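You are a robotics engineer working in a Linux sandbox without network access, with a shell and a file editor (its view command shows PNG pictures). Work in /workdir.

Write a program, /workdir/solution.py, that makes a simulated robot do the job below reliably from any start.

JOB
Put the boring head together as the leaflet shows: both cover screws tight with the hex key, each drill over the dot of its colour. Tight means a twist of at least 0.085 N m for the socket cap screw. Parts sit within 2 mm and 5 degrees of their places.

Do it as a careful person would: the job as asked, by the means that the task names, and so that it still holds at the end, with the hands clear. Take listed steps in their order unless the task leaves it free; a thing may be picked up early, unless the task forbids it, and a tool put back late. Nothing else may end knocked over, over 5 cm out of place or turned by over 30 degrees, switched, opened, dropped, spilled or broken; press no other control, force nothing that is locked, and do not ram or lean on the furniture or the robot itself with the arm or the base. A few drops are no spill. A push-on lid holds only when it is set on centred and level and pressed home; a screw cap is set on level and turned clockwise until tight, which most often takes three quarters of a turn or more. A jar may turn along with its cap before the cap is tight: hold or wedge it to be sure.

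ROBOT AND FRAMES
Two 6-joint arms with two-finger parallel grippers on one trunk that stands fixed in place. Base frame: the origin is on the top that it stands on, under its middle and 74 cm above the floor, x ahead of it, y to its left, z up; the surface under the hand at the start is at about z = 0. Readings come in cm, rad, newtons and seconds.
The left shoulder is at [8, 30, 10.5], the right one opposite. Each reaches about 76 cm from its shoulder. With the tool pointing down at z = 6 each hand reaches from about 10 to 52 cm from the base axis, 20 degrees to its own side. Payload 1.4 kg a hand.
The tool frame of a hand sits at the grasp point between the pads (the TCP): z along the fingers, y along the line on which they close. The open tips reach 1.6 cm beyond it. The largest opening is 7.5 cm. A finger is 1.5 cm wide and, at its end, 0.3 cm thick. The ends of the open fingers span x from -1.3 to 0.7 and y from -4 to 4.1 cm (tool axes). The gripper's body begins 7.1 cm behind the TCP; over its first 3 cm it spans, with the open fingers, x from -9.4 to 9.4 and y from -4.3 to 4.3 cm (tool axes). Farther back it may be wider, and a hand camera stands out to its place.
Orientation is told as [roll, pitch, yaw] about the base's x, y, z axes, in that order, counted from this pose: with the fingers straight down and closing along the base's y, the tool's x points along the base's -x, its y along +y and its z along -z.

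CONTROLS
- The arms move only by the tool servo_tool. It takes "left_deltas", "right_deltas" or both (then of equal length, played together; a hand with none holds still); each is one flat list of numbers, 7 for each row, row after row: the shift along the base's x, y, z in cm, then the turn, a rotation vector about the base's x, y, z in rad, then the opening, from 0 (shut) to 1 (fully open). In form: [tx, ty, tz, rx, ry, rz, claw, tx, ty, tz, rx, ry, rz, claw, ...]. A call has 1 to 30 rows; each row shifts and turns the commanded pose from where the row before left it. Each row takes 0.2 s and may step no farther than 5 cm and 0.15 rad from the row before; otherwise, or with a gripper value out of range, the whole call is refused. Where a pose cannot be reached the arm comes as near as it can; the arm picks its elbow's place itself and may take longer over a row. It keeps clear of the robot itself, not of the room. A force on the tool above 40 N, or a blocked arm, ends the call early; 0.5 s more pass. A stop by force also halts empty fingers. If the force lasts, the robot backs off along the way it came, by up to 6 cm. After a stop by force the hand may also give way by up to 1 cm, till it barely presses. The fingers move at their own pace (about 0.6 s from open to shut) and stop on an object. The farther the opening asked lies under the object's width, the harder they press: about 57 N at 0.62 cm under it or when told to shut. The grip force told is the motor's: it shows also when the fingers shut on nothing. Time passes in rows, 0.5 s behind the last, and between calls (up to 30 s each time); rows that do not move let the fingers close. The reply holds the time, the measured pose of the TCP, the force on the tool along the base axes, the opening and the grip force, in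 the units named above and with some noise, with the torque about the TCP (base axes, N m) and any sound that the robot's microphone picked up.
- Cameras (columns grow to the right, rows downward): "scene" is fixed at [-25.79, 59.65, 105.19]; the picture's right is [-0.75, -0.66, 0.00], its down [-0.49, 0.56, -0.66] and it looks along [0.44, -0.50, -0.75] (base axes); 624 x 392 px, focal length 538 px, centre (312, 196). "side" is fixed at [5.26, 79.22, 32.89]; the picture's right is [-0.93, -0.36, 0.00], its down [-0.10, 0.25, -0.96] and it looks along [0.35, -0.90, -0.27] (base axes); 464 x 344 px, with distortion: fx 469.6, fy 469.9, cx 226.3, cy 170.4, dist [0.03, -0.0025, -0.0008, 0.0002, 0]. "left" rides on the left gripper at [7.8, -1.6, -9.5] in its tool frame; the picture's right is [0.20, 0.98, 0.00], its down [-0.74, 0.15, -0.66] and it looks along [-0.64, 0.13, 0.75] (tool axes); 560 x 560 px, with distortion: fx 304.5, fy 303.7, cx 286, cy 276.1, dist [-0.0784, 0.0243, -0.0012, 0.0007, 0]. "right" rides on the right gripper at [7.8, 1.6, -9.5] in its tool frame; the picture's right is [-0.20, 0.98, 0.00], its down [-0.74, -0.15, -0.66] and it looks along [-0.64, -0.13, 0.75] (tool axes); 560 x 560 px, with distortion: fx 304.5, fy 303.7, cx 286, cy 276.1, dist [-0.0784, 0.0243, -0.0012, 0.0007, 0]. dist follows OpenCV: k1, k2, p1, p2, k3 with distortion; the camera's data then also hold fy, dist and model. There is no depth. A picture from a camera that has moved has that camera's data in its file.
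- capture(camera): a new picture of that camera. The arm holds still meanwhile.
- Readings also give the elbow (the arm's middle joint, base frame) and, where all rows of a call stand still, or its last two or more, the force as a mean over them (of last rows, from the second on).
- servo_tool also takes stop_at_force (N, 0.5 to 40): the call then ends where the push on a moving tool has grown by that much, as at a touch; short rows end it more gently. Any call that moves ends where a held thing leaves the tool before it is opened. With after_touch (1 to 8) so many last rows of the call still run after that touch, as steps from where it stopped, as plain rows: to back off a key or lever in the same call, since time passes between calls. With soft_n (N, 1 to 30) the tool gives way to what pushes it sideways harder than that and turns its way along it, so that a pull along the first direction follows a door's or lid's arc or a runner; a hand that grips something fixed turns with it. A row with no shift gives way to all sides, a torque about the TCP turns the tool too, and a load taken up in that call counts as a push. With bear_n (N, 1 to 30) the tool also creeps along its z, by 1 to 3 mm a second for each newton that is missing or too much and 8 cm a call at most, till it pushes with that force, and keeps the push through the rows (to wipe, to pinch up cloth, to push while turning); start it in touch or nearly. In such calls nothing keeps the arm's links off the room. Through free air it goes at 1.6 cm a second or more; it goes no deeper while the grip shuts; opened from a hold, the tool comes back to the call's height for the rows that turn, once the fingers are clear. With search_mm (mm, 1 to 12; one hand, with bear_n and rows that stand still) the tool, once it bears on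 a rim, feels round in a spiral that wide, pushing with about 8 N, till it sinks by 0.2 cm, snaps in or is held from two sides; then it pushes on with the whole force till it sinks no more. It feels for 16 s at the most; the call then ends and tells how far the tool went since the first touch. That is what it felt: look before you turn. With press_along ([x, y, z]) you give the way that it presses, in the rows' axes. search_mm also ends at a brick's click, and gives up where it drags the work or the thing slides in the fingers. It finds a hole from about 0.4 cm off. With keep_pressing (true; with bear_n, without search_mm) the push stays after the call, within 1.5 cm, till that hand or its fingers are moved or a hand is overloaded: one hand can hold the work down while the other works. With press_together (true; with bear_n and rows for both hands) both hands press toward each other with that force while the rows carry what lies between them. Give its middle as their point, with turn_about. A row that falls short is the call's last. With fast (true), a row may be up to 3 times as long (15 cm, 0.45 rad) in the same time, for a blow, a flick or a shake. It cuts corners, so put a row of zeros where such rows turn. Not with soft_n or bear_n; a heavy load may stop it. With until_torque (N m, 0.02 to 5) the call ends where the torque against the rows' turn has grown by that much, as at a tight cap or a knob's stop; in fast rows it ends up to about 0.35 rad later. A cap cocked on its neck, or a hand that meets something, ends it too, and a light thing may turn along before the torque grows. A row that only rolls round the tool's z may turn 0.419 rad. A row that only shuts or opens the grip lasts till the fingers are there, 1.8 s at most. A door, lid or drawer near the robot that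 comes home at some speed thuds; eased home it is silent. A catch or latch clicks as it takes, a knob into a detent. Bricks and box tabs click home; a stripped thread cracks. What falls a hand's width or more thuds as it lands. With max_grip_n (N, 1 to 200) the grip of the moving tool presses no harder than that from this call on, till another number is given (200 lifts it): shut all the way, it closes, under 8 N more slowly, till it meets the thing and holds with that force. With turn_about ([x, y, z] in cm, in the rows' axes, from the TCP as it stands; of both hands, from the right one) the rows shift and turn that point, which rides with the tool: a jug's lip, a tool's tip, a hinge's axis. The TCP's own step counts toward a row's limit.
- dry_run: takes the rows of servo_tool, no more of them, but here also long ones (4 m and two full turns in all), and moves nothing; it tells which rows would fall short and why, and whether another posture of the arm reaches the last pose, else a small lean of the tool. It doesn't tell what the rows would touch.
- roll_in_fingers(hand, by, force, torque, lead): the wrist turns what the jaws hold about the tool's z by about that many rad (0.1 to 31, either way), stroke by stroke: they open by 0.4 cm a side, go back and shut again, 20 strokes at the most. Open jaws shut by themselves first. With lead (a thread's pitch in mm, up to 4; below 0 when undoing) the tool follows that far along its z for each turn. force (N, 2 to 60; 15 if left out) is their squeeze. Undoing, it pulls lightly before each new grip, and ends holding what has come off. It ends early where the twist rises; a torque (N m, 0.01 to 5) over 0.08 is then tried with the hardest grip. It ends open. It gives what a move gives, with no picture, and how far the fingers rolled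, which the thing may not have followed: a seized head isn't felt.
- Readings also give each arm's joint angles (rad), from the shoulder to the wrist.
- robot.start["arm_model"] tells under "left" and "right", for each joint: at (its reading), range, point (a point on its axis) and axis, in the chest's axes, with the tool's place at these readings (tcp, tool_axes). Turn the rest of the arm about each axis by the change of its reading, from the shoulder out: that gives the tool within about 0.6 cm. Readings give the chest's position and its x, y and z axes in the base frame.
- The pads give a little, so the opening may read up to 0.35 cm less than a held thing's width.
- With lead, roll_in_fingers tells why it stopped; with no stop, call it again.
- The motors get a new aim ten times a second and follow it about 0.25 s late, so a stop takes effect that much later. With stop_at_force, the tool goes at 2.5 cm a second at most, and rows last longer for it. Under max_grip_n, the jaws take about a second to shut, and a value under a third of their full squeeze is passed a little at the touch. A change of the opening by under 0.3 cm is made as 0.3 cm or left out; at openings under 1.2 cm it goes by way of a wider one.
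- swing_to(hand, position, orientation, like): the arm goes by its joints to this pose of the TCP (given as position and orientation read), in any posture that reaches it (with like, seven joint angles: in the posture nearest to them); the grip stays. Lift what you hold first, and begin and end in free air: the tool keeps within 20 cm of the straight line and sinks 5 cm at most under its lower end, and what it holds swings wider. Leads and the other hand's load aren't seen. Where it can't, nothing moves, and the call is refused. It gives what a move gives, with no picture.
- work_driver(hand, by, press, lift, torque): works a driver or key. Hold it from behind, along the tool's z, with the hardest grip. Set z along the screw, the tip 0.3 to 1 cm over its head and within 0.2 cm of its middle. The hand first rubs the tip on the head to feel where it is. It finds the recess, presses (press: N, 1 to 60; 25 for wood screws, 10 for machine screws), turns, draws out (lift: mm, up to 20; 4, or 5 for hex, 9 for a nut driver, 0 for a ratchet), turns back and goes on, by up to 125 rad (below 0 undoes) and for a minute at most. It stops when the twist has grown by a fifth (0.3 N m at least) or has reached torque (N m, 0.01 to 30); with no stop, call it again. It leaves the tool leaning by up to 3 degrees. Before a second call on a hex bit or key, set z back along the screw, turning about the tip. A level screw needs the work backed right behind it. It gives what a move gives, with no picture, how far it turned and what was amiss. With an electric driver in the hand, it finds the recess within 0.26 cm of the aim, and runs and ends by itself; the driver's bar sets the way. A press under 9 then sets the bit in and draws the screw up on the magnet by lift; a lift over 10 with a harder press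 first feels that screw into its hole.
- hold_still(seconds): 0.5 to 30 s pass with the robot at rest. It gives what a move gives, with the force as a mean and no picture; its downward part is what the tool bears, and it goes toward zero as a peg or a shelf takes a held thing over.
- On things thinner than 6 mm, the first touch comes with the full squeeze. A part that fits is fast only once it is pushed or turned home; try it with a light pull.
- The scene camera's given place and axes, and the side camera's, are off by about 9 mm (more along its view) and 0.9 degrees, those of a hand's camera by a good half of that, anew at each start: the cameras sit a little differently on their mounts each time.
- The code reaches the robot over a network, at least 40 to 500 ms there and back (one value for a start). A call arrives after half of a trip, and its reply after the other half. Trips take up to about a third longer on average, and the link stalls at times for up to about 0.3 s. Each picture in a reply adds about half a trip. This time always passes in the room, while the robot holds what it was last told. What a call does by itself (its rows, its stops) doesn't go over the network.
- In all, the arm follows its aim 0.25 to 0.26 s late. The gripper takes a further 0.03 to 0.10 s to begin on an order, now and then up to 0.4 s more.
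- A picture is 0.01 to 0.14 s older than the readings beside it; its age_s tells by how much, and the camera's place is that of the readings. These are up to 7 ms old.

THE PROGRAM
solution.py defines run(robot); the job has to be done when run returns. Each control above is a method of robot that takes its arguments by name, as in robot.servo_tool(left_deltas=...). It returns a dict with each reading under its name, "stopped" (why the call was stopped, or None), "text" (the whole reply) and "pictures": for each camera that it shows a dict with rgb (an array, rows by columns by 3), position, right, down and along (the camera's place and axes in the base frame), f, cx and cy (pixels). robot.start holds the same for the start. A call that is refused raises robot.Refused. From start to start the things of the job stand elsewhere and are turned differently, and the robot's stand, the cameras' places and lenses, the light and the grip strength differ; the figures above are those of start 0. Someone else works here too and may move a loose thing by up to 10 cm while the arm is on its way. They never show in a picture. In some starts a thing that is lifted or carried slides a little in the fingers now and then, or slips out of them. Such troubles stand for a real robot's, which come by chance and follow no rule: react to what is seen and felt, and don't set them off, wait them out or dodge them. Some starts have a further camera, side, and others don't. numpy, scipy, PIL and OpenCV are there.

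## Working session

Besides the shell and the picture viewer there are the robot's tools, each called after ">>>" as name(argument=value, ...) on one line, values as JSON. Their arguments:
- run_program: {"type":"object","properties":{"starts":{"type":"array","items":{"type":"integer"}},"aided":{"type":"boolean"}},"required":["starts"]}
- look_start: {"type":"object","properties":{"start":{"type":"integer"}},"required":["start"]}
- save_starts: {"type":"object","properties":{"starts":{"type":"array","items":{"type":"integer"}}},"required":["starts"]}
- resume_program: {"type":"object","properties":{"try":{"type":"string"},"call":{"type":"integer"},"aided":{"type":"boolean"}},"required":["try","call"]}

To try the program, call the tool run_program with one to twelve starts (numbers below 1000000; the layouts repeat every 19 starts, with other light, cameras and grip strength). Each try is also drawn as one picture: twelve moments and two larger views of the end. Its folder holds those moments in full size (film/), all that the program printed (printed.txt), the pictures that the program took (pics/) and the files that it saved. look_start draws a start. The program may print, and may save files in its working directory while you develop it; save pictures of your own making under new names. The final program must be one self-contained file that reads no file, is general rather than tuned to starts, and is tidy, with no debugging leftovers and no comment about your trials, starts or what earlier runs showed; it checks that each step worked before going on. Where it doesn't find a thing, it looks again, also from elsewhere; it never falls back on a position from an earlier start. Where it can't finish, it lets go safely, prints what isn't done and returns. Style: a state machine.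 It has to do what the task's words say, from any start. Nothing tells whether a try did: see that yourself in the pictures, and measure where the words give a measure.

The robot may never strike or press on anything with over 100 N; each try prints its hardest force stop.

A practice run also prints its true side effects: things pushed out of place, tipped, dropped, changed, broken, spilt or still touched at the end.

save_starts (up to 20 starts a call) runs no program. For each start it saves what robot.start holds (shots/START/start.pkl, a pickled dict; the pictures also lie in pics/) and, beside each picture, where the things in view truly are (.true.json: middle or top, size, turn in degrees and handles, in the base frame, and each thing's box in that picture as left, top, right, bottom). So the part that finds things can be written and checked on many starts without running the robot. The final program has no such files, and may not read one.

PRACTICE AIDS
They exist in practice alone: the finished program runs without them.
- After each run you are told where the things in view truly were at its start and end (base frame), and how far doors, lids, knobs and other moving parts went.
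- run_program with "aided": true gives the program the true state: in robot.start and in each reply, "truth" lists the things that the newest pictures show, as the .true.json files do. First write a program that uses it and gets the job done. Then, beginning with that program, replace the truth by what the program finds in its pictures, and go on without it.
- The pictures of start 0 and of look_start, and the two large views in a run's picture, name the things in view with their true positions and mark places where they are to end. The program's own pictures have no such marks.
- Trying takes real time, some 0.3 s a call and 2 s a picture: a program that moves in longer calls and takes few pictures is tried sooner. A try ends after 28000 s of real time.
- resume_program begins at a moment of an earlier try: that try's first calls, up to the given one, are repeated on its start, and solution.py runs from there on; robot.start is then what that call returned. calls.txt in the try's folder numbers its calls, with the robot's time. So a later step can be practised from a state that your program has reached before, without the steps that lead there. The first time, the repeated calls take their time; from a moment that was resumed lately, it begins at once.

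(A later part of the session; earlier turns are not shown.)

View /workdir/v/ends.png

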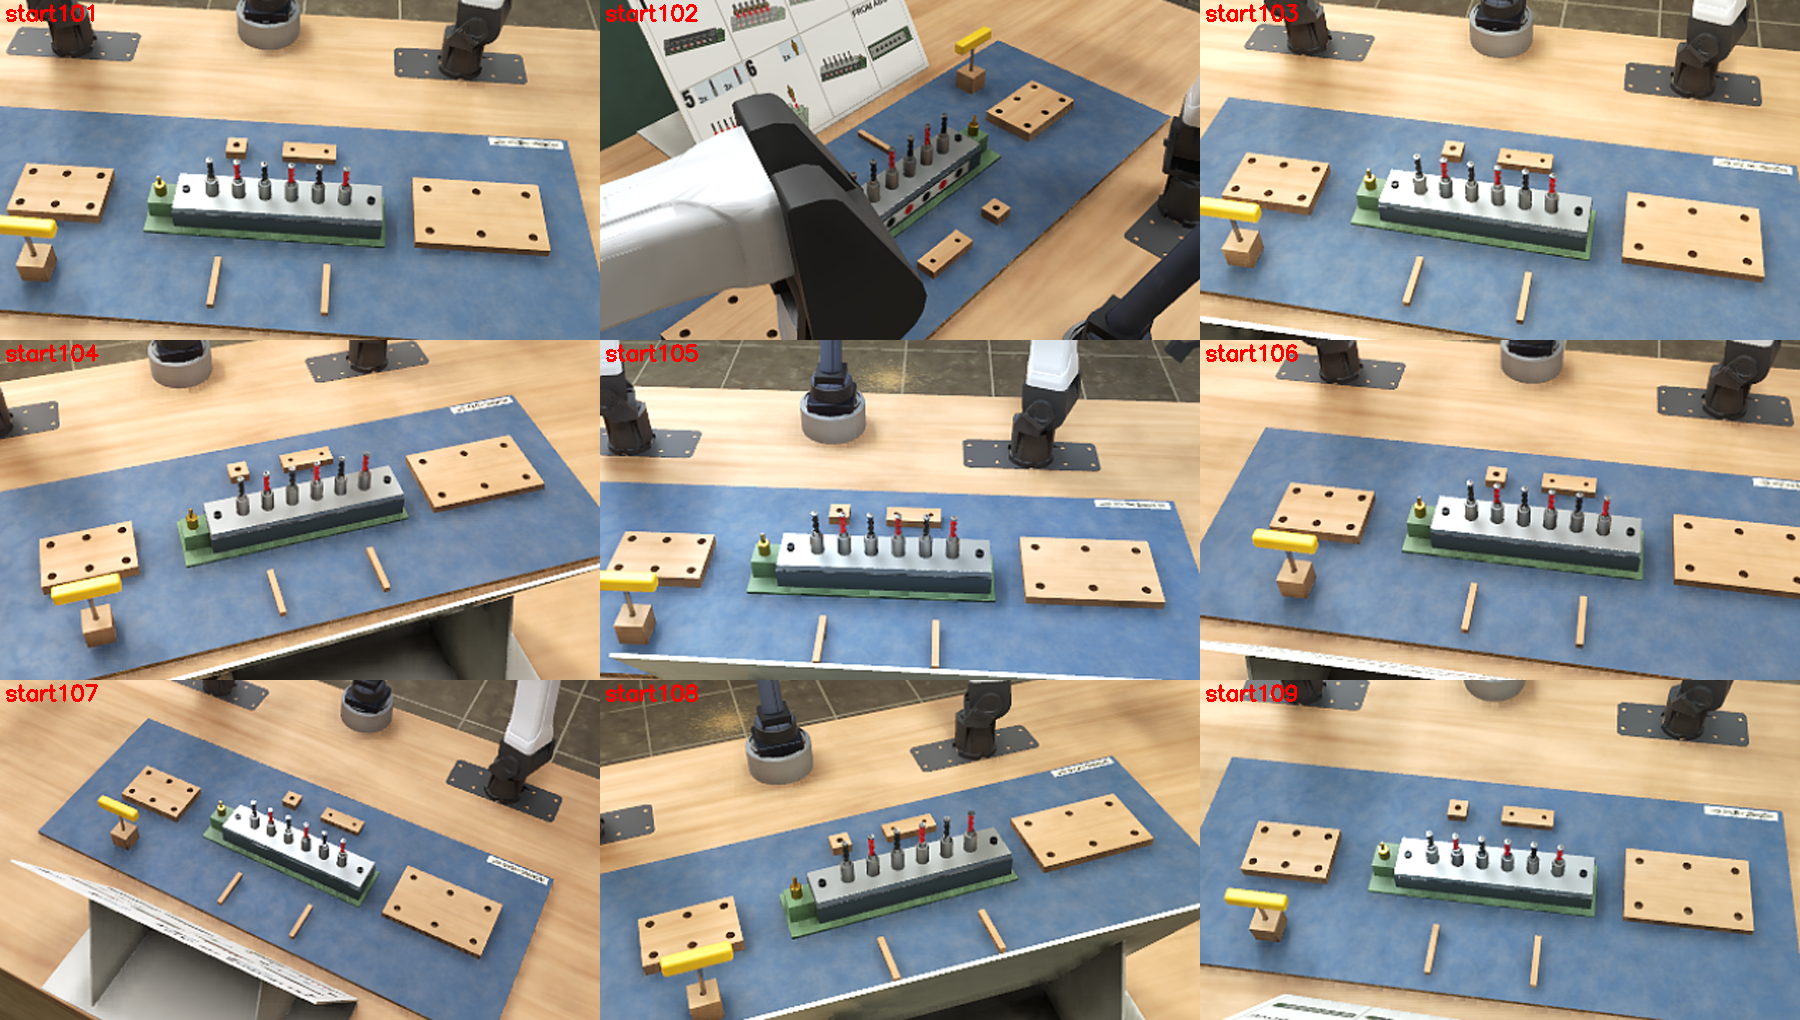

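```bash
cd /workdir; cat src/a_geometry.py src/b_arm.py src/f_planning.py
```

```text
import math
from dataclasses import dataclass, replace
from enum import Enum, auto
from functools import cache, cached_property
from typing import Callable

import cv2
import numpy as np
from scipy.sparse.csgraph import dijkstra
from scipy.spatial import ConvexHull
from scipy.spatial.transform import Rotation

# ---------------------------------------------------------------------------
# Poses: 4 x 4 matrices or stacks of them, in cm and rad
# ---------------------------------------------------------------------------

UP = np.array([0.0, 0.0, 1.0])


def about(axis, a):
    a = np.asarray(a, float)
    i, j = (axis + 1) % 3, (axis + 2) % 3
    T = np.zeros(a.shape + (4, 4))
    T[..., axis, axis] = T[..., 3, 3] = 1
    T[..., i, i] = T[..., j, j] = np.cos(a)
    T[..., j, i], T[..., i, j] = np.sin(a), -np.sin(a)
    return T


def rx(a):
    return about(0, a)


def ry(a):
    return about(1, a)


def rz(a):
    return about(2, a)


def shift(x=0.0, y=0.0, z=0.0):
    T = rz(np.zeros(np.broadcast(x, y, z).shape))
    T[..., 0, 3], T[..., 1, 3], T[..., 2, 3] = x, y, z
    return T


def shift_by(vector):
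    return shift(*np.moveaxis(np.asarray(vector, float), -1, 0))


def turn_by(vector):
    vector = np.array(vector, float)
    T = rz(np.zeros(vector.shape[:-1]))
    T[..., :3, :3] = Rotation.from_rotvec(vector.reshape(-1, 3)).as_matrix().reshape(vector.shape + (3,))
    return T


def rotvec(T):
    return Rotation.from_matrix(T[..., :3, :3].reshape(-1, 3, 3)).as_rotvec().reshape(T.shape[:-2] + (3,))


def inv(T):
    return np.linalg.inv(T)


def apply(T, points):
    points = np.asarray(points, float)
    if points.ndim == 1:
        return T[..., :3, :3] @ points + T[..., :3, 3]
    return points @ np.swapaxes(T[..., :3, :3], -1, -2) + T[..., None, :3, 3]


def norm(v):
    return np.linalg.norm(v, axis=-1)


def unit(v):
    return v / (norm(v)[..., None] + 1e-12)


def angle(a, b):
    return np.arccos(np.clip((unit(a) * unit(b)).sum(-1), -1, 1))


def tilt_of(T):
    return float(angle(T[:3, 2], UP))


def heading_of(T):
    """The direction toward which the z axis of a pose is tilted."""
    return math.atan2(T[1, 2], T[0, 2])


def yaw_of(T):
    return math.atan2(T[1, 0], T[0, 0])


def turn_onto(a, b):
    """The smallest rotation that takes the direction a to the direction b."""
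    return turn_by(unit(np.cross(a, b)) * angle(a, b))


def twisted(T, twist, pivot):
    """T shifted by twist[:3] and turned by twist[3:] about the point pivot."""
    return shift_by(pivot + twist[..., :3]) @ turn_by(twist[..., 3:]) @ shift_by(-pivot) @ T


def difference(A, B):
    """The twist about the origin of the pose B that takes it to the pose A."""
    return np.concatenate([A[..., :3, 3] - B[..., :3, 3], rotvec(A @ inv(B))], -1)


def spreads(shifts, turns, frame=np.eye(4)):
    """Twists along and about the axes of a frame, as columns, each one standard deviation long."""
    return np.kron(np.eye(2), frame[:3, :3]) * np.r_[np.broadcast_to(shifts, 3), np.broadcast_to(turns, 3)]


# ---------------------------------------------------------------------------
# The arms: kinematics in the frame of the first joint, and their errors
# ---------------------------------------------------------------------------

SHOULDERS = {"left": shift(6.0, 30.0, 10.51), "right": shift(6.0, -30.0, 10.51)}
SHOULDER_OFFSET, UPPER_ARM, FOREARM, FOREARM_BEND, WRIST_LINK = 2.0, 26.4, 25.23, 0.24, 7.4
WRIST_IN_TOOL = np.array([-4.4, 0.0, -16.62])
JOINTS_LOW = np.array([-2.5, -1.536, 0.45, -1.536, -1.536, -2.059])
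JOINTS_HIGH = np.array([2.5, 2.059, 3.054, 1.536, 1.536, 2.059])
DOWN = ry(math.pi)


def wrist_frame(q):
    upper = q[..., 1]
    fore = upper + q[..., 2] - FOREARM_BEND
    pitch = upper + q[..., 2] + q[..., 3] - math.pi
    out = SHOULDER_OFFSET + UPPER_ARM * np.sin(upper) + FOREARM * np.sin(fore) - WRIST_LINK * np.sin(pitch)
    up = UPPER_ARM * np.cos(upper) + FOREARM * np.cos(fore) - WRIST_LINK * np.cos(pitch)
    return rz(q[..., 0]) @ shift(out, 0, up) @ ry(pitch)


def forward(q):
    return wrist_frame(q) @ rx(q[..., 4]) @ rz(q[..., 5]) @ DOWN @ shift_by(-WRIST_IN_TOOL)


def inverse(T):
    """The joint angles for tool poses. Out of reach, the elbow comes out straight, beyond its range."""
    wrist = apply(T, WRIST_IN_TOOL)
    azimuth = np.arctan2(wrist[..., 1], wrist[..., 0])
    M = rz(-azimuth) @ T @ DOWN
    pitch = np.arctan2(M[..., 0, 2], M[..., 2, 2])
    out = norm(wrist[..., :2]) - SHOULDER_OFFSET + WRIST_LINK * np.sin(pitch)
    up = wrist[..., 2] + WRIST_LINK * np.cos(pitch)
    elbow = np.arccos(np.clip((out ** 2 + up ** 2 - UPPER_ARM ** 2 - FOREARM ** 2) / (2 * UPPER_ARM * FOREARM), -1, 1))
    upper = np.arctan2(out, up) - np.arctan2(FOREARM * np.sin(elbow), UPPER_ARM + FOREARM * np.cos(elbow))
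    elbow = elbow + FOREARM_BEND
    return np.stack([azimuth, upper, elbow, pitch + math.pi - upper - elbow,
                     -np.arcsin(np.clip(M[..., 1, 2], -1, 1)), np.arctan2(M[..., 1, 0], M[..., 1, 1])], -1)


def body_gap(q):
    """How far the gripper and its camera stay from where the arm would stop to spare its own foot, its upper arm and the other arm."""
    points = apply(forward(q), [(-2.8, 0, -4.6), (7.9, 0, -11.5)])
    to_foot = norm(points - points[..., 2:].clip(-10.5, -4.6) * UP) - (14.0, 7.6)
    to_other = norm(abs(points[..., :2]) - abs(SHOULDERS["left"] - SHOULDERS["right"])[:2, 3]) - 19.0
    points = apply(ry(-q[..., 1]) @ shift(-SHOULDER_OFFSET) @ rz(-q[..., 0]), points)
    to_arm = norm(points - points[..., 2:].clip(-2.4, UPPER_ARM) * UP) - (9.6, 6.7)
    return np.min([to_foot, to_other, to_arm], 0).min(-1)


def joint_margin(q):
    """About how far, in rad, the arm is from the end of its reach."""
    return np.minimum(np.minimum(q - JOINTS_LOW, JOINTS_HIGH - q).min(-1), 0.03 + body_gap(q) / 20)


class Calibration:
    """Where a tool truly is in the kit's frame for the joint angles read, learnt from the pictures of its camera."""

    BASE, TOOL, OFFSET, GAIN, SAG, PLAY = (slice(6 * k, 6 * k + 6) for k in range(6))
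    SPREAD = np.r_[2.0, 2.0, 1.0, 0.02, 0.02, 0.03, [0.15] * 3, [0.01] * 3, 0.02, 0.03, 0.03, 0.05, 0.05, 0.05,
                   [0.012] * 6, [0.01] * 6, [0.002] * 6]
    MIDDLE = np.array([0.0, 0.5, 1.5, 0.9, 0.0, 0.0])
    UNEXPLAINED = 0.0012

    def __init__(self, shoulder, mount):
        self.shoulder, self.mount = shoulder, mount
        self.values, self.covariance = np.zeros(36), np.diag(self.SPREAD ** 2)
        self.sights = []
        self.last_joints, self.last_error = np.zeros(6), np.zeros(6)

    def joint_error(self, q, ways, values):
        """Offsets, gains, bending under the arm's weight, and play, which goes by the ways the joints last moved."""
        upper, fore, pitch = np.moveaxis(np.cumsum(q[..., 1:4], -1), -1, 0)
        levers = np.stack([np.sin(upper), np.sin(fore - FOREARM_BEND), np.sin(pitch)], -1)
        sag = values[..., self.SAG] * levers[..., [0, 1, 2, 1, 2, 2]]
        bends = np.stack([0 * sag[..., 0], sag[..., :3].sum(-1), sag[..., 3:5].sum(-1), sag[..., 5]] + [0 * sag[..., 0]] * 2, -1)
        return values[..., self.OFFSET] + values[..., self.GAIN] * (q - self.MIDDLE) + bends + values[..., self.PLAY] * ways

    def local_error(self, q):
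        return self.last_error * np.exp(-((q - self.last_joints) ** 2).sum(-1, keepdims=True) / 0.5 ** 2)

    def ends(self, values):
        base, tool = values[..., self.BASE], values[..., self.TOOL]
        return self.shoulder @ shift_by(base[..., :3]) @ turn_by(base[..., 3:]), shift_by(tool[..., :3]) @ turn_by(tool[..., 3:])

    def tool(self, q, ways=0.0):
        base, tip = self.ends(self.values)
        return base @ forward(q + self.joint_error(q, ways, self.values) + self.local_error(q)) @ tip

    def wrist(self, q):
        return self.ends(self.values)[0] @ wrist_frame(q + self.joint_error(q, 0.0, self.values))

    def joints(self, T, ways=0.0):
        """The joint angles to be read with the tool at T."""
        base, tip = self.ends(self.values)
        q = true = inverse(inv(base) @ T @ inv(tip))
        for _ in range(3):
            q = true - self.joint_error(q, ways, self.values) - self.local_error(q)
        return q

    def cameras(self, q, ways):
        """The camera poses for rows of joint angles, and their Jacobians by the values."""
        values = (self.values + np.vstack([np.zeros(36), np.eye(36) * 1e-4]))[:, None]
        base, tip = self.ends(values)
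        poses = base @ forward(q + self.joint_error(q, ways, values)) @ tip @ self.mount
        return poses[0], difference(poses[1:], poses[0]).transpose(1, 2, 0) / 1e-4

    def scatter(self, J):
        by_joints = J[..., self.OFFSET] * self.UNEXPLAINED
        return by_joints @ np.swapaxes(by_joints, -1, -2) + spreads(0.02, 0.0005) ** 2

    def uncertainty(self, q, ways):
        J = self.cameras(q[None], ways[None])[1][0]
        return J @ self.covariance @ J.T + self.scatter(J)

    def learn(self, q, ways, camera, covariance):
        self.sights.append((q, ways, camera, covariance))
        joints, ways, seen, noise = (np.array(column) for column in zip(*self.sights))
        for _ in range(3 if len(self.sights) < 5 else 2):
            poses, J = self.cameras(joints, ways)
            gaps = difference(seen, poses)
            weights = inv(noise + self.scatter(J))
            if len(self.sights) >= 5:
                weights /= np.maximum(1, np.einsum("ni,nij,nj->n", gaps, weights, gaps) / 15)[:, None, None]
            weighted = np.swapaxes(J, 1, 2) @ weights
            self.covariance = inv((weighted @ J).sum(0) + np.diag(self.SPREAD ** -2))
            step = self.covariance @ (np.einsum("nij,nj->i", weighted, gaps) - self.values / self.SPREAD ** 2)
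            self.values = self.values + step
        by_joints = J[-1][:, self.OFFSET]
        self.last_joints = q
        self.last_error = np.linalg.solve(by_joints.T @ inv(covariance) @ by_joints + np.eye(6) / 0.003 ** 2,
                                          by_joints.T @ inv(covariance) @ (gaps[-1] - J[-1] @ step))


# ---------------------------------------------------------------------------
# Planning: ways through the room, and grasps that serve at both ends of a carry
# ---------------------------------------------------------------------------

BERTH = 2.0             # kept from everything on the way, where the two ends allow it
JOINT_RESERVE = 0.07
CARRY_COST = 2.5


def clearance(room, hand, joints, balls, limit=BERTH):
    """How far, up to a limit, the hand and its wrist stay from everything in the room, for rows of joint angles."""
    tools, small = hand.calibration.tool(joints), balls[:, 3] < 1
    large = np.concatenate([apply(tools, balls[~small, :3]), apply(hand.calibration.wrist(joints), WRIST_BALLS[:, :3])], -2)
    radii = np.r_[balls[~small, 3], WRIST_BALLS[:, 3]]
    return np.minimum((room.distance(apply(tools, balls[small, :3]), limit + 0.5) - balls[small, 3]).min(-1),
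                      (room.distance(large, limit + radii.max()) - radii).min(-1))


def sweep(joints):
    """How far the hand has gone at each point of a path of joint angles."""
    corners = apply(forward(joints), [(0, 0, 2), (8, 0, -10), (-9, 0, -6)])
    return np.r_[0, np.cumsum(norm(np.diff(corners, axis=0)).max(1))]


def densify(corners, spacing=0.8):
    legs = [np.linspace(a, b, math.ceil(sweep(np.linspace(a, b, 5))[-1] / spacing) + 1)[1:] for a, b in zip(corners, corners[1:])]
    return np.vstack([corners[0]] + legs)


def raised(joints, height):
    """Joint angles with the tool higher up, leaning outward as far as the arm needs for it."""
    T = shift(z=height) @ forward(joints)
    outward = apply(rz(joints[0]), (0, -1, 0))
    options = inverse(twisted(T, np.linspace(0, 0.6, 13)[:, None] * np.r_[0, 0, 0, outward], T[:3, 3]))
    good = np.flatnonzero(joint_margin(options) > min(JOINT_RESERVE, joint_margin(joints) - 1e-6))
    return options[good[0]] if len(good) else joints - (0, height / 45, 0, 0, 0, 0)


def find_route(room, hand, goal):
    """A path of joint angles from where the hand is to a goal, as short as a good berth allows."""
    start, balls = hand.aim, hand.balls()
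    ends = clearance(room, hand, np.array([start, goal]), balls)
    heights = (0, 2, 4, 7, 11)
    options = [[start, raised(start, a), raised(goal, b), goal] for a in heights for b in heights]
    options += [[start, raised(start, a), raised((start + goal) / 2, b), raised(goal, a), goal] for a in heights[1:] for b in (8, 14, 20)]
    random = np.random.default_rng(0)
    for _ in range(60):
        via = raised((start + goal) / 2, 8) + random.normal(0, 0.3, 6)
        options.append([start, raised(start, random.choice(heights)), via.clip(JOINTS_LOW + 0.1, JOINTS_HIGH - 0.1),
                        raised(goal, random.choice(heights)), goal])
    best, best_cost = None, math.inf
    for k, corners in enumerate(options):
        if best is not None and k >= len(options) - 60 and best_cost < 1.5 * sweep(best)[-1]:
            break
        if sweep(np.array(corners))[-1] > best_cost:
            continue
        path = densify(corners)
        gone = sweep(path)
        if gone[-1] < best_cost:
            clear = clearance(room, hand, path, balls)
            wanted = np.minimum(BERTH, np.minimum(ends[0] + 0.35 * gone, ends[1] + 0.35 * (gone[-1] - gone)))
            cost = gone[-1] + 25 * np.maximum(wanted - clear, 0).sum()
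            if cost < best_cost and (clear > np.minimum(wanted - 0.25, wanted / 2)).all():
                best, best_cost = path, cost
    if best is None:
        raise Trouble(f"the {hand.name} hand finds no clear way")
    return best


@dataclass(eq=False)
class Grasp:
    """A hand with a grip, and the poses in the tool frame that a part may have in it."""
    hand: Hand
    grip: Grip
    holds: np.ndarray
    is_made: bool = False       # the part is in the fingers already, so they have room around it

    def costs(self, room, kind, poses, least=0.02):
        """The cost of taking or leaving a part with each hold at each pose; infinite where the arm can't or the hand would touch."""
        hand, tools = self.hand, poses @ inv(self.holds)[:, None]
        joints = hand.calibration.joints(shift(z=np.linspace(0, 3.2, 3))[:, None, None] @ tools)
        margin = (joint_margin(joints) + np.linspace(0, 0.06, 3)[:, None, None]).min(0)     # higher up, the tool may lean
        balls = hand.balls(self.grip.opening)
        lowest = (apply(tools, balls[::5, :3])[..., 2] - balls[::5, 3]).min(-1)
        good = (margin > 0.03 + least / 3) & (tools[..., 2, 2] < -0.3) & (lowest > least)
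        costs = np.full(margin.shape, np.inf)
        if good.any():
            joints, room = joints[:, good], room if self.is_made else Shape(room.solids + kind.shape.placed(poses[0]))
            clear = clearance(room, hand, joints[0], balls, 0.6)
            clear[clear > least] = np.minimum(clear[clear > least], clearance(room, hand, joints[1:, clear > least], balls, 0.6).min(0))
            cost = (np.interp(margin[good], (0.0, 0.1, 0.3), (4, 1, 0)) + 3 * np.maximum(0.5 - clear, 0) + angle(tools[good][:, :3, 2], -UP) ** 2
                    + 0.3 * joints[0, :, 4] ** 2 + 0.1 * joints[0, :, 5] ** 2)
            costs[good] = np.where(clear > least, cost, np.inf)
        return costs


@dataclass(eq=False)
class Station:
    """The poses that a part may have at a place, and a function from a grasp to its costs there by hold and pose."""
    place: Place
    poses: np.ndarray
    costs: Callable


@dataclass(eq=False)
class Carry:
    """A hand takes a part at one pose and leaves it at a place, with the part's pose in the tool frame in between."""
    hand: Hand = None
    grip: Grip = None
    hold: np.ndarray = None
    take: np.ndarray = None
    put: Place = None
    cost: float = math.inf


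def cost_of(chain):
    return sum(carry.cost for carry in chain)


class Planner:
    """Plans the carries of a part, which lies on the bench or is in a hand. With whim, it tries other holds than the best."""

    def __init__(self, room, hands, part, stopovers, whim=0.0):
        self.room, self.kind, self.whim = room, part.kind, whim
        self.grasps = [Grasp(hand, grip, grip.holds) for grip in part.kind.grips for hand in hands]
        self.stopovers = [self.station(place) for place in stopovers]
        self.start = self.station(Place(part.pose))
        for hand in hands:
            if hand.held is part:
                self.grasps.append(Grasp(hand, hand.grip, part.pose[None], is_made=True))
                self.start = Station(None, np.eye(4)[None], lambda grasp: np.array([[0 if grasp is self.grasps[-1] else np.inf]]))

    def station(self, place):
        poses = self.kind.spins(place.pose)

        def costs(grasp):
            plain = grasp.costs(self.room, self.kind, poses, -0.07 if grasp.is_made else 0.02)
            return plain + self.whim * np.random.default_rng(round(100 * self.whim)).random(plain.shape)

        return Station(place, poses, cache(costs))

    def carry(self, start, end):
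        best = Carry()
        for grasp in self.grasps:
            if grasp.grip.cost + CARRY_COST < best.cost and np.isfinite(start.costs(grasp)).any():
                first, second = start.costs(grasp), end.costs(grasp)
                totals = first.min(1) + second.min(1) + grasp.grip.cost + CARRY_COST
                k = totals.argmin()
                if totals[k] < best.cost:
                    best = Carry(grasp.hand, grasp.grip, grasp.holds[k], start.poses[first[k].argmin()],
                                 end.place.moved_to(end.poses[second[k].argmin()]), totals[k])
        return best

    def to(self, goal):
        """The cheapest chain of carries to a station, by way of stopovers if that is better."""
        best = [self.carry(self.start, goal)]
        if cost_of(best) > 2 * CARRY_COST + 1:
            inward = [(stop, self.carry(self.start, stop)) for stop in self.stopovers]
            inward = [(stop, carry) for stop, carry in inward if carry.cost < math.inf]
            best = min([best] + [[carry, self.carry(stop, goal)] for stop, carry in inward], key=cost_of)
            if inward and cost_of(best) > 3 * CARRY_COST + 6:
                best = self.long_chain([self.start, *self.stopovers, goal])
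        return best

    def long_chain(self, stations):
        """The cheapest chain of any length from the first station to the last."""
        table = math.inf
        for grasp in self.grasps:
            costs = np.array(np.broadcast_arrays(*(station.costs(grasp).min(1) for station in stations)))
            table = np.minimum(table, (costs[:, None] + costs).min(-1) + grasp.grip.cost + CARRY_COST)
        following, chain, k = dijkstra(table, indices=len(stations) - 1, return_predecessors=True)[1], [], 0
        while following[k] >= 0:
            chain.append(self.carry(stations[k], stations[following[k]]))
            k = following[k]
        return chain or [Carry()]

    def aside(self):
        """The cheapest carry to any stopover."""
        return [min([Carry()] + [self.carry(self.start, stop) for stop in self.stopovers], key=lambda carry: carry.cost)]


@dataclass(eq=False)
class Push:
    """A hand with shut fingers goes down to a pose beside a part and moves on from there along a level way."""
    hand: Hand = None
    start: np.ndarray = None
    way: np.ndarray = None
    cost: float = math.inf


def plan_push(room, hands, part, whim):
    """The push that takes a part, which no grip can get at, to where there is most room around it."""
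    things, random = Shape([solid for solid in room.solids if solid[2].max() < 30]), np.random.default_rng(round(100 * whim))
    skin, lengths, best = apply(part.pose, part.kind.shape.skin), np.arange(0, 5.1, 0.5), Push()
    low, high = skin[:, 2].min(), min(skin[:, 2].max(), skin[:, 2].min() + 2.5)
    turns = (rz(np.arange(0, 2 * math.pi, math.pi / 4))[:, None] @ ry(np.array([-0.45, 0, 0.45]))).reshape(-1, 4, 4) @ DOWN @ shift(z=-1.6)
    for along in rz(np.arange(0, 2 * math.pi, math.pi / 8)):
        ways = lengths[:, None] * along[:3, 0]
        gaps = things.distance(skin + ways[:, None], 2.5).min(1)
        gains = gaps - 0.05 * lengths - 0.1 * abs(part.middle[0] + ways[:, 0] + 4)
        gains[(lengths < 1.5) | (np.minimum.accumulate(gaps) < min(gaps[0], 0) - 0.1)] = -np.inf
        way, cost = ways[gains.argmax()], whim * random.random() - 3 * gains.max()
        if cost < best.cost:
            local = (skin - part.middle) @ along[:3, :3]
            behind = part.middle + along[:3, 0] * (local[abs(local[:, 1]) < 0.8, 0].min() - 0.9)
            tools = (shift(*behind[:2], low + (high - low) * np.array([0.2, 0.4, 0.7]))[:, None] @ turns).reshape(-1, 4, 4)
            for hand in hands:
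                grasp = Grasp(hand, SHUT, inv(tools) @ part.pose)
                costs = cost + np.mean([grasp.costs(room, part.kind, T[None])[:, 0] for T in shift_by(ways[:gains.argmax() + 1]) @ part.pose], 0)
                costs += tools[:, 2, 3] - tools[:, 2, 3].min()
                if costs.min() < best.cost:
                    best = Push(hand, tools[costs.argmin()], way + 0.5 * along[:3, 0], costs.min())
    return best
```

```bash
cd /workdir; cat src/c_vision.py
```

```text
# ---------------------------------------------------------------------------
# Vision: shapes of boxes and rods, fitted to the edges and colours of pictures
# ---------------------------------------------------------------------------

MAT, WOOD, GREEN, BRASS, RED, BLACK, STEEL, WHITE, HOLE, YELLOW, FINGER, BACKGROUND, DOT, UNKNOWN = range(14)

# Mean and spread of log(red / blue), log greenness and log brightness, with the mat's tint taken out.
COLOURS = {
    MAT: ((-0.52, 0.00, 0.0), (0.11, 0.05, 0.45)),
    WOOD: ((0.46, 0.00, 0.4), (0.17, 0.06, 0.60)),
    GREEN: ((0.03, 0.28, 0.0), (0.16, 0.09, 0.70)),
    BRASS: ((1.10, 0.30, -0.1), (0.42, 0.17, 0.70)),
    RED: ((1.10, -0.65, -0.4), (0.45, 0.25, 0.60)),
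    BLACK: ((-0.15, 0.00, -1.3), (0.33, 0.08, 0.36)),
    STEEL: ((-0.03, 0.00, -0.1), (0.20, 0.06, 0.75)),
    WHITE: ((0.02, 0.00, 0.4), (0.14, 0.06, 0.50)),
    HOLE: ((0.10, 0.00, -1.0), (0.40, 0.12, 0.80)),
    YELLOW: ((1.60, 0.65, 0.2), (0.50, 0.22, 0.50)),
    FINGER: ((0.08, 0.00, -0.8), (0.16, 0.06, 0.42)),
}
GLARE = ((0.45, 0.25, 0.5), (0.28, 0.085, 0.28))    # the key's glossy yellow in bright light
QUARTER_TURN = np.array([[0.0, 1.0], [-1.0, 0.0]])
BORDER = 30
FAR = 1e4
BACKDROP_SIZE = 50      # a solid larger than this is backdrop: its edges aren't used


class Picture:
    """A camera's picture without its distortion, with a likelihood map for each material."""

    def __init__(self, data, usual_tint=None):
        rows, cols = data["rgb"].shape[:2]
        self.f = float(data["f"])
        self.centre = np.array([data["cx"], data["cy"]], float) + BORDER
        given = np.array([[data["f"], 0, data["cx"]], [0, data.get("fy", data["f"]), data["cy"]], [0, 0, 1]], float)
        plain = np.array([[self.f, 0, self.centre[0]], [0, self.f, self.centre[1]], [0, 0, 1]])
        size = (cols + 2 * BORDER, rows + 2 * BORDER)
        mx, my = cv2.initUndistortRectifyMap(given, np.array(data.get("dist", np.zeros(5)), float), None, plain, size, cv2.CV_32FC1)
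        self.rgb = cv2.remap(data["rgb"].astype(np.float32), mx - 0.5, my - 0.5, cv2.INTER_CUBIC, borderMode=cv2.BORDER_REPLICATE).clip(0, 255)
        # How far each pixel sees: nothing outside the frame, and no farther than the fingers where they are in the way.
        self.sight = np.where((mx > 2) & (my > 2) & (mx < cols - 2) & (my < rows - 2), FAR, 0).astype(np.float32)
        axes = np.array([data["right"], data["down"], data["along"]]).T
        self.pose = shift_by(data["position"]) @ turn_by(rotvec(axes))
        self.trusted = False    # whether the pose is good enough to measure things by
        self.classify(usual_tint)

    def classify(self, usual_tint):
        """Takes the tint from the mat where enough of it shows, and rates every pixel for each material."""
        r, g, b = cv2.split(np.log(cv2.GaussianBlur(self.rgb, (0, 0), 0.7) + 12))
        colour = np.array([r - b, g - (r + b) / 2, (r + g + b) / 3])
        coarse = colour[:, ::4, ::4][:, self.sight[::4, ::4] > 0]
        mat = coarse[:, (coarse[0] < -0.3) & (abs(coarse[1]) < 0.15) & (coarse[2] > 4.0)]
        if mat.shape[1] > (20 if usual_tint is None else 300):
            self.tint = np.median(mat, 1) - COLOURS[MAT][0]
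        else:
            self.tint = np.array([0, 0, 4.8]) if usual_tint is None else usual_tint
        self.likelihood = np.full((UNKNOWN + 1,) + r.shape, 0.5, np.float32)

        def likeness(mean, spread):
            off = 1 + sum(np.square((c - float(m)) / s) for c, m, s in zip(colour, mean + self.tint, spread)) / 8
            return 1 / (off * off * off)

        for material, (mean, spread) in COLOURS.items():
            self.likelihood[material] = likeness(mean, spread)
        self.likelihood[YELLOW] = np.maximum(self.likelihood[YELLOW], likeness(*GLARE))
        self.likelihood[BACKGROUND] = np.square(np.square(1 - self.likelihood[FINGER]))
        self.likelihood[DOT] = np.maximum(self.likelihood[RED], self.likelihood[BLACK])

    @property
    def eye(self):
        return self.pose[:3, 3]

    def project(self, points):
        local = apply(inv(self.pose), points)
        return local[..., :2] / np.maximum(local[..., 2:], 1e-3) * self.f + self.centre

    def rays(self, pixels):
        flat = (np.asarray(pixels, float) - self.centre) / self.f
        return unit(np.concatenate([flat, np.ones(flat.shape[:-1] + (1,))], -1)) @ self.pose[:3, :3].T

    def on_plane(self, pixels, height):
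        rays = self.rays(pixels)
        return self.eye + rays * ((height - self.eye[2]) / np.minimum(rays[..., 2], -1e-3))[..., None]

    def index(self, pixels):
        rows, cols = self.sight.shape
        return np.rint(pixels[..., 1].clip(0, rows - 1)).astype(int), np.rint(pixels[..., 0].clip(0, cols - 1)).astype(int)

    def shows(self, pixels, distance):
        return self.sight[self.index(pixels)] > distance

    def rate(self, pixels, materials):
        return self.likelihood[(materials,) + self.index(pixels)]


def box(x, y, z, material):
    ranges = np.array([x, y, z], float)
    return False, shift(*ranges.mean(1)), np.diff(ranges)[:, 0] / 2, material


def rod(radius, z0, z1, material):
    return True, shift(z=(z0 + z1) / 2), np.array([radius, radius, (z1 - z0) / 2]), material


def disc(radius, centre, material, facing=np.eye(4), layer=1):
    """A round mark or the mouth of a hole, lying on a face."""
    return True, shift(*centre) @ facing, np.array([radius, radius, 0.002 * layer]), material


def rounded_box(half, radius, material):
    """A box about the origin, with rods for its rounded edges."""
    solids, inner = [box(*[(0.3 * radius - h, h - 0.3 * radius) for h in half], material)], np.array(half) - radius
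    for axis, facing in enumerate((ry(math.pi / 2), rx(math.pi / 2), np.eye(4))):
        for signs in ((0, 1, 1), (0, 1, -1), (0, -1, 1), (0, -1, -1)):
            solids.append((True, shift_by(inner * np.roll(signs, axis)) @ facing, np.array([radius, radius, inner[axis]]), material))
    return solids


class Shape:
    """Boxes and rods in one frame: casts rays at them and lists points along their edges."""

    def __init__(self, solids):
        self.solids = solids
        self.round = np.array([s[0] for s in solids])
        self.frames = np.array([s[1] for s in solids])
        self.sizes = np.array([s[2] for s in solids])
        self.materials = np.array([s[3] for s in solids] + [UNKNOWN])

    def placed(self, T):
        return [(kind, T @ frame, size, material) for kind, frame, size, material in self.solids]

    def cast(self, origin, rays):
        """For each ray: the distance to the first solid, that solid (-1 for none) and its face."""
        R = self.frames[:, :3, :3]
        o = np.einsum("mi,mij->mj", origin - self.frames[:, :3, 3], R)[:, :, None].astype(np.float32)
        d = (R.transpose(0, 2, 1) @ rays.T).astype(np.float32)
        d[abs(d) < 1e-7] = 1e-7
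        half = self.sizes[:, :, None].astype(np.float32) / abs(d)
        enter, leave = -o / d - half, -o / d + half
        k = self.round
        a = d[k, 0] ** 2 + d[k, 1] ** 2
        middle = -(o[k, 0] * d[k, 0] + o[k, 1] * d[k, 1]) / a
        chord = (self.sizes[k, :1] ** 2 - (o[k, 0] + middle * d[k, 0]) ** 2 - (o[k, 1] + middle * d[k, 1]) ** 2) / a
        chord = np.sign(chord) * np.sqrt(abs(chord))
        enter[k, 0] = enter[k, 1] = middle - chord
        leave[k, 0] = leave[k, 1] = middle + chord
        first = enter.max(1)
        first[(first > leave.min(1)) | (first < 0)] = FAR
        solid, each = first.argmin(0), np.arange(len(rays))
        distance = first[solid, each]
        return distance, np.where(distance < FAR, solid, -1), enter[solid, :, each].argmax(1)

    def heights(self, places):
        """How high the solids reach over places, given by rows that begin with x and y."""
        eye = UP * FAR / 2
        rays = unit(np.c_[places[:, :2], np.zeros(len(places))] - eye)
        return (eye[2] + rays[:, 2] * self.cast(eye, rays)[0]).clip(0)

    def distance(self, points, limit):
        """How far points are from the nearest solid, up to a limit; below zero inside it."""
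        flat = points.reshape(-1, 3)
        nearest = np.full(len(flat), float(limit))
        x, y, z = np.ascontiguousarray(flat.T)
        for is_round, frame, size, _ in self.solids:
            if size.min() < 0.02:
                continue
            centre, reach = frame[:3, 3], abs(frame[:3, :3]) @ size + limit
            near = np.flatnonzero(abs(y - centre[1]) < reach[1])
            near = near[(abs(x[near] - centre[0]) < reach[0]) & (abs(z[near] - centre[2]) < reach[2])]
            if len(near):
                local = abs((flat[near] - centre) @ frame[:3, :3])
                if is_round:
                    local = np.c_[np.hypot(local[:, 0], local[:, 1]), local[:, 2]]
                beyond = local - size[-local.shape[1]:]
                nearest[near] = np.minimum(nearest[near], norm(np.maximum(beyond, 0)) + np.minimum(beyond.max(1), 0))
        return nearest.reshape(points.shape[:-1])

    @cached_property
    def fixed_edges(self):
        """Rows of a point on an edge, in units of its solid's size, the edge's tangent and the solid's number."""
        rows = []
        for k, (is_round, _, size, _) in enumerate(self.solids):
            if is_round:
                a = np.linspace(0, 2 * math.pi, int(np.clip(size[0] * 45, 16, 60)), endpoint=False)
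                for end in (1, -1)[: 1 + (size[2] > 0.02)]:
                    rows.append(np.c_[np.cos(a), np.sin(a), a * 0 + end, -np.sin(a), np.cos(a), a * 0, a * 0 + k])
            elif size.max() < BACKDROP_SIZE:
                for axis in range(3):
                    count = int(min(size[axis] * 2 / 0.3, 90))
                    for u, v in ((1, 1), (1, -1), (-1, 1), (-1, -1)) * (count > 0):
                        row = np.zeros((count, 7))
                        row[:, axis] = (np.arange(count) + 0.5) * 2 / count - 1
                        row[:, (axis + 1) % 3], row[:, (axis + 2) % 3], row[:, 3 + axis], row[:, 6] = u, v, 1, k
                        rows.append(row)
        return np.vstack(rows)

    @cached_property
    def outline(self):
        return self.place_rows(self.fixed_edges)[0]

    def place_rows(self, rows):
        k = rows[:, 6].astype(int)
        R = self.frames[k, :3, :3]
        return np.einsum("nij,nj->ni", R, rows[:, :3] * self.sizes[k]) + self.frames[k, :3, 3], np.einsum("nij,nj->ni", R, rows[:, 3:6])

    def edges(self, eye):
        """Points on the edges and on the rods' outlines as seen from eye, with their tangents."""
        rows = [self.fixed_edges]
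        for k in np.flatnonzero(self.round & (self.sizes[:, 2] > 0.1)):
            x, y, _ = apply(inv(self.frames[k]), eye)
            if math.hypot(x, y) > self.sizes[k, 0]:
                count = max(2, int(self.sizes[k, 2] * 2 / 0.09))
                z = (np.arange(count) + 0.5) * 2 / count - 1
                for side in (-1, 1):
                    a = math.atan2(y, x) + side * math.acos(self.sizes[k, 0] / math.hypot(x, y))
                    rows.append(np.c_[z * 0 + math.cos(a), z * 0 + math.sin(a), z, z * 0, z * 0, z * 0 + 1, z * 0 + k])
        return self.place_rows(np.vstack(rows))

    @cached_property
    def skin(self):
        """Points on the edges and along the sides of the rods."""
        return np.vstack([self.edges(eye)[0][::5] for eye in FAR * np.eye(3)[:2]])

    def visible_edges(self, picture, T, others):
        """The edge points that stand out clearly in a picture, their normals there and the materials on their two sides."""
        eye = picture.eye
        points, tangents = self.edges(apply(inv(T), eye))
        world = apply(T, points)
        pixels, depth = picture.project(world), norm(world - eye)
        along = picture.project(world + 0.01 * tangents @ T[:3, :3].T) - pixels
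        keep = np.flatnonzero(picture.shows(pixels, depth) & (norm(along) > 0.02))
        scene = Shape(self.placed(T) + list(others))
        keep = keep[scene.cast(eye, unit(world[keep] - eye))[0] > depth[keep] - 0.04]
        across = unit(along[keep]) @ QUARTER_TURN
        probes = pixels[keep] + np.array([-2.2, -0.4, 0.4, 2.2])[:, None, None] * across
        distance, solid, face = (a.reshape(4, -1) for a in scene.cast(eye, picture.rays(probes.reshape(-1, 2))))
        material = np.where(picture.shows(probes, distance - 1), scene.materials[solid], FINGER)
        look = np.where(material == FINGER, -1, material * 3 + face * (material != YELLOW))
        step = abs(distance[1] - distance[2]) > 0.05 * depth[keep]
        clear = ((look[1] != look[2]) | step) & (look[0] == look[1]) & (look[2] == look[3])
        clear &= (material[1] != UNKNOWN) | (material[2] != UNKNOWN)
        clear &= picture.shows(probes[0], depth[keep]) & picture.shows(probes[3], depth[keep])
        return points[keep[clear]], across[clear], material[1:3, clear]


class EdgeMatches:
    """The edge points of a shape that a picture should show, each with the picture's edges near it."""

    def __init__(self, picture, shape, T, others, reach):
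        self.picture = picture
        self.points, self.across, self.sides = shape.visible_edges(picture, T, others)
        self.pixels = picture.project(apply(T, self.points))
        if len(self.points):
            self.search(reach)

    def search(self, reach):
        """Finds the steps in colour across each edge and rates them by the materials on their two sides."""
        picture = self.picture
        s = np.arange(-reach - 1.5, reach + 1.6, 0.5)
        line = self.pixels[:, None] + s[None, :, None] * self.across[:, None]
        along = self.across[:, None, ::-1] * [1, -1]
        profile = sum(cv2.remap(picture.rgb, (line + k * along).astype(np.float32), None, cv2.INTER_LINEAR) for k in (-1, 0, 1)) / 3
        profile = cv2.GaussianBlur(profile, (5, 1), 0.9)
        slope = norm(profile[:, 2:] - profile[:, :-2])
        before, peak, after = slope[:, :-2], slope[:, 1:-1], slope[:, 2:]
        self.offsets = s[2:-2] + 0.25 * (after - before) / np.maximum(2 * peak - before - after, 1e-3)
        line, side = line[:, 2:-2], 2.0 * self.across[:, None]
        fits = picture.rate(line - side, self.sides[0][:, None]) * picture.rate(line + side, self.sides[1][:, None])
        strength = peak ** 2 / (peak ** 2 + 12.0 ** 2)
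        self.weights = ((peak > before) & (peak >= after) & picture.shows(line, 0)) * strength * fits / (fits + 0.02)
        self.offsets[self.weights == 0] = 0

    def pull(self, T, sigma):
        """How far, in pixels, each point has to go to meet its edge, and how sure that is."""
        gone = ((self.picture.project(apply(T, self.points)) - self.pixels) * self.across).sum(1)
        gaps = self.offsets - gone[:, None]
        weights = self.weights * np.exp(-0.5 * (gaps / sigma) ** 2)
        total = weights.sum(1)
        return (weights * gaps).sum(1) / (total + 1e-9), total / (total + 0.15)

    def found(self, T):
        """How surely each point lies on an edge, allowing for a shape that is a little off from the real thing."""
        slack = 0.025 * self.picture.f / norm(apply(T, self.points) - self.picture.eye)
        return self.pull(T, np.hypot(0.6, slack)[:, None])[1]

    def jacobian(self, T, pivot):
        camera = self.picture.pose
        world = apply(T, self.points)
        local = apply(inv(camera), world)
        g = np.c_[self.across, -(self.across * local[:, :2]).sum(1) / local[:, 2]] * (self.picture.f / local[:, 2:])
        g = g @ camera[:3, :3].T
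        return np.c_[g, np.cross(world - pivot, g)]


@dataclass
class Fit:
    pose: np.ndarray
    freedom: np.ndarray
    amounts: np.ndarray         # how far it went from the first guess in each of its freedoms
    doubts: np.ndarray          # the covariance of these amounts
    found: float                # how many of the expected edge points were found
    count: int                  # how many were expected

    @property
    def covariance(self):
        """Of a twist about the fit's pivot."""
        return self.freedom @ self.doubts @ self.freedom.T

    @property
    def support(self):
        return self.found / max(self.count, 1)

    @property
    def strain(self):
        return norm(self.amounts)

    @property
    def is_good(self):
        return self.count >= 12 and self.support > 0.46 + 0.8 / math.sqrt(self.count)

    @property
    def is_bad(self):
        return self.count >= 30 and self.support < 0.44


def fit_edges(shape, guess, freedom, pivot, picture, others=(), sigmas=(4.0, 2.0, 1.0)):
    """Moves a shape until its edges lie on those of a picture.

    The columns of freedom are the twists about pivot that it may make, each one standard deviation long.
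    """
    x, T = np.zeros(freedom.shape[1]), guess
    for sigma in sigmas:
        matches = EdgeMatches(picture, shape, T, others, math.ceil(2.5 * sigma + 1))
        if not len(matches.points):
            return Fit(T, freedom, x, np.eye(len(x)), 0.0, 0)
        for _ in range(6):
            gaps, sure = matches.pull(T, sigma)
            J = matches.jacobian(T, pivot + (freedom @ x)[:3]) @ freedom
            sure = sure / (sigma ** 2 * (0.5 + sure.sum() / 150))
            information = np.eye(len(x)) + J.T @ (J * sure[:, None])
            x = x + np.linalg.solve(information, J.T @ (gaps * sure) - x)
            T = twisted(guess, freedom @ x, pivot)
    return Fit(T, freedom, x, inv(information), float(matches.found(T).sum()), len(matches.points))


def fit_colours(shape, guess, freedom, pivot, picture, others=()):
    """Rough search for the pose at which the faces of a shape lie on their colours in a picture."""
    rows, cols = picture.sight.shape
    rays, eye = picture.rays(np.mgrid[-40:cols + 40:6, -40:rows + 40:6].reshape(2, -1).T), picture.eye
    scene = Shape(shape.placed(guess) + list(others))
    distance, solid, _ = scene.cast(eye, rays)
    keep = (solid < len(shape.solids)) & (scene.materials[solid] != UNKNOWN)
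    points, materials = (eye + rays * distance[:, None])[keep], scene.materials[solid[keep]]
    if len(points) < 50:
        return guess
    random = np.random.default_rng(0)
    keep = random.random(len(points)) < np.where(materials <= WOOD, 600, 250) / np.bincount(materials)[materials]
    points, materials = points[keep], materials[keep]
    rating = np.where(picture.sight < FAR, np.float32(-0.15), np.minimum(np.log((picture.likelihood + 0.03) * 5), 0))
    for layer in rating:
        layer[:] = cv2.GaussianBlur(layer, (0, 0), 2.0)
    mean, spread = np.zeros(freedom.shape[1]), np.eye(freedom.shape[1])
    for _ in range(16):
        trials = random.multivariate_normal(mean, spread, 400)
        pixels = picture.project(apply(twisted(np.eye(4), trials @ freedom.T, pivot), points))
        scores = rating[(materials,) + picture.index(pixels)].sum(1) - 1.5 * (trials ** 2).sum(1)
        best = trials[np.argsort(scores)[-50:]]
        spread = 0.85 * (best - mean).T @ (best - mean) / len(best) + 0.15 * spread
        mean = best.mean(0)
    return twisted(guess, freedom @ mean, pivot)
```

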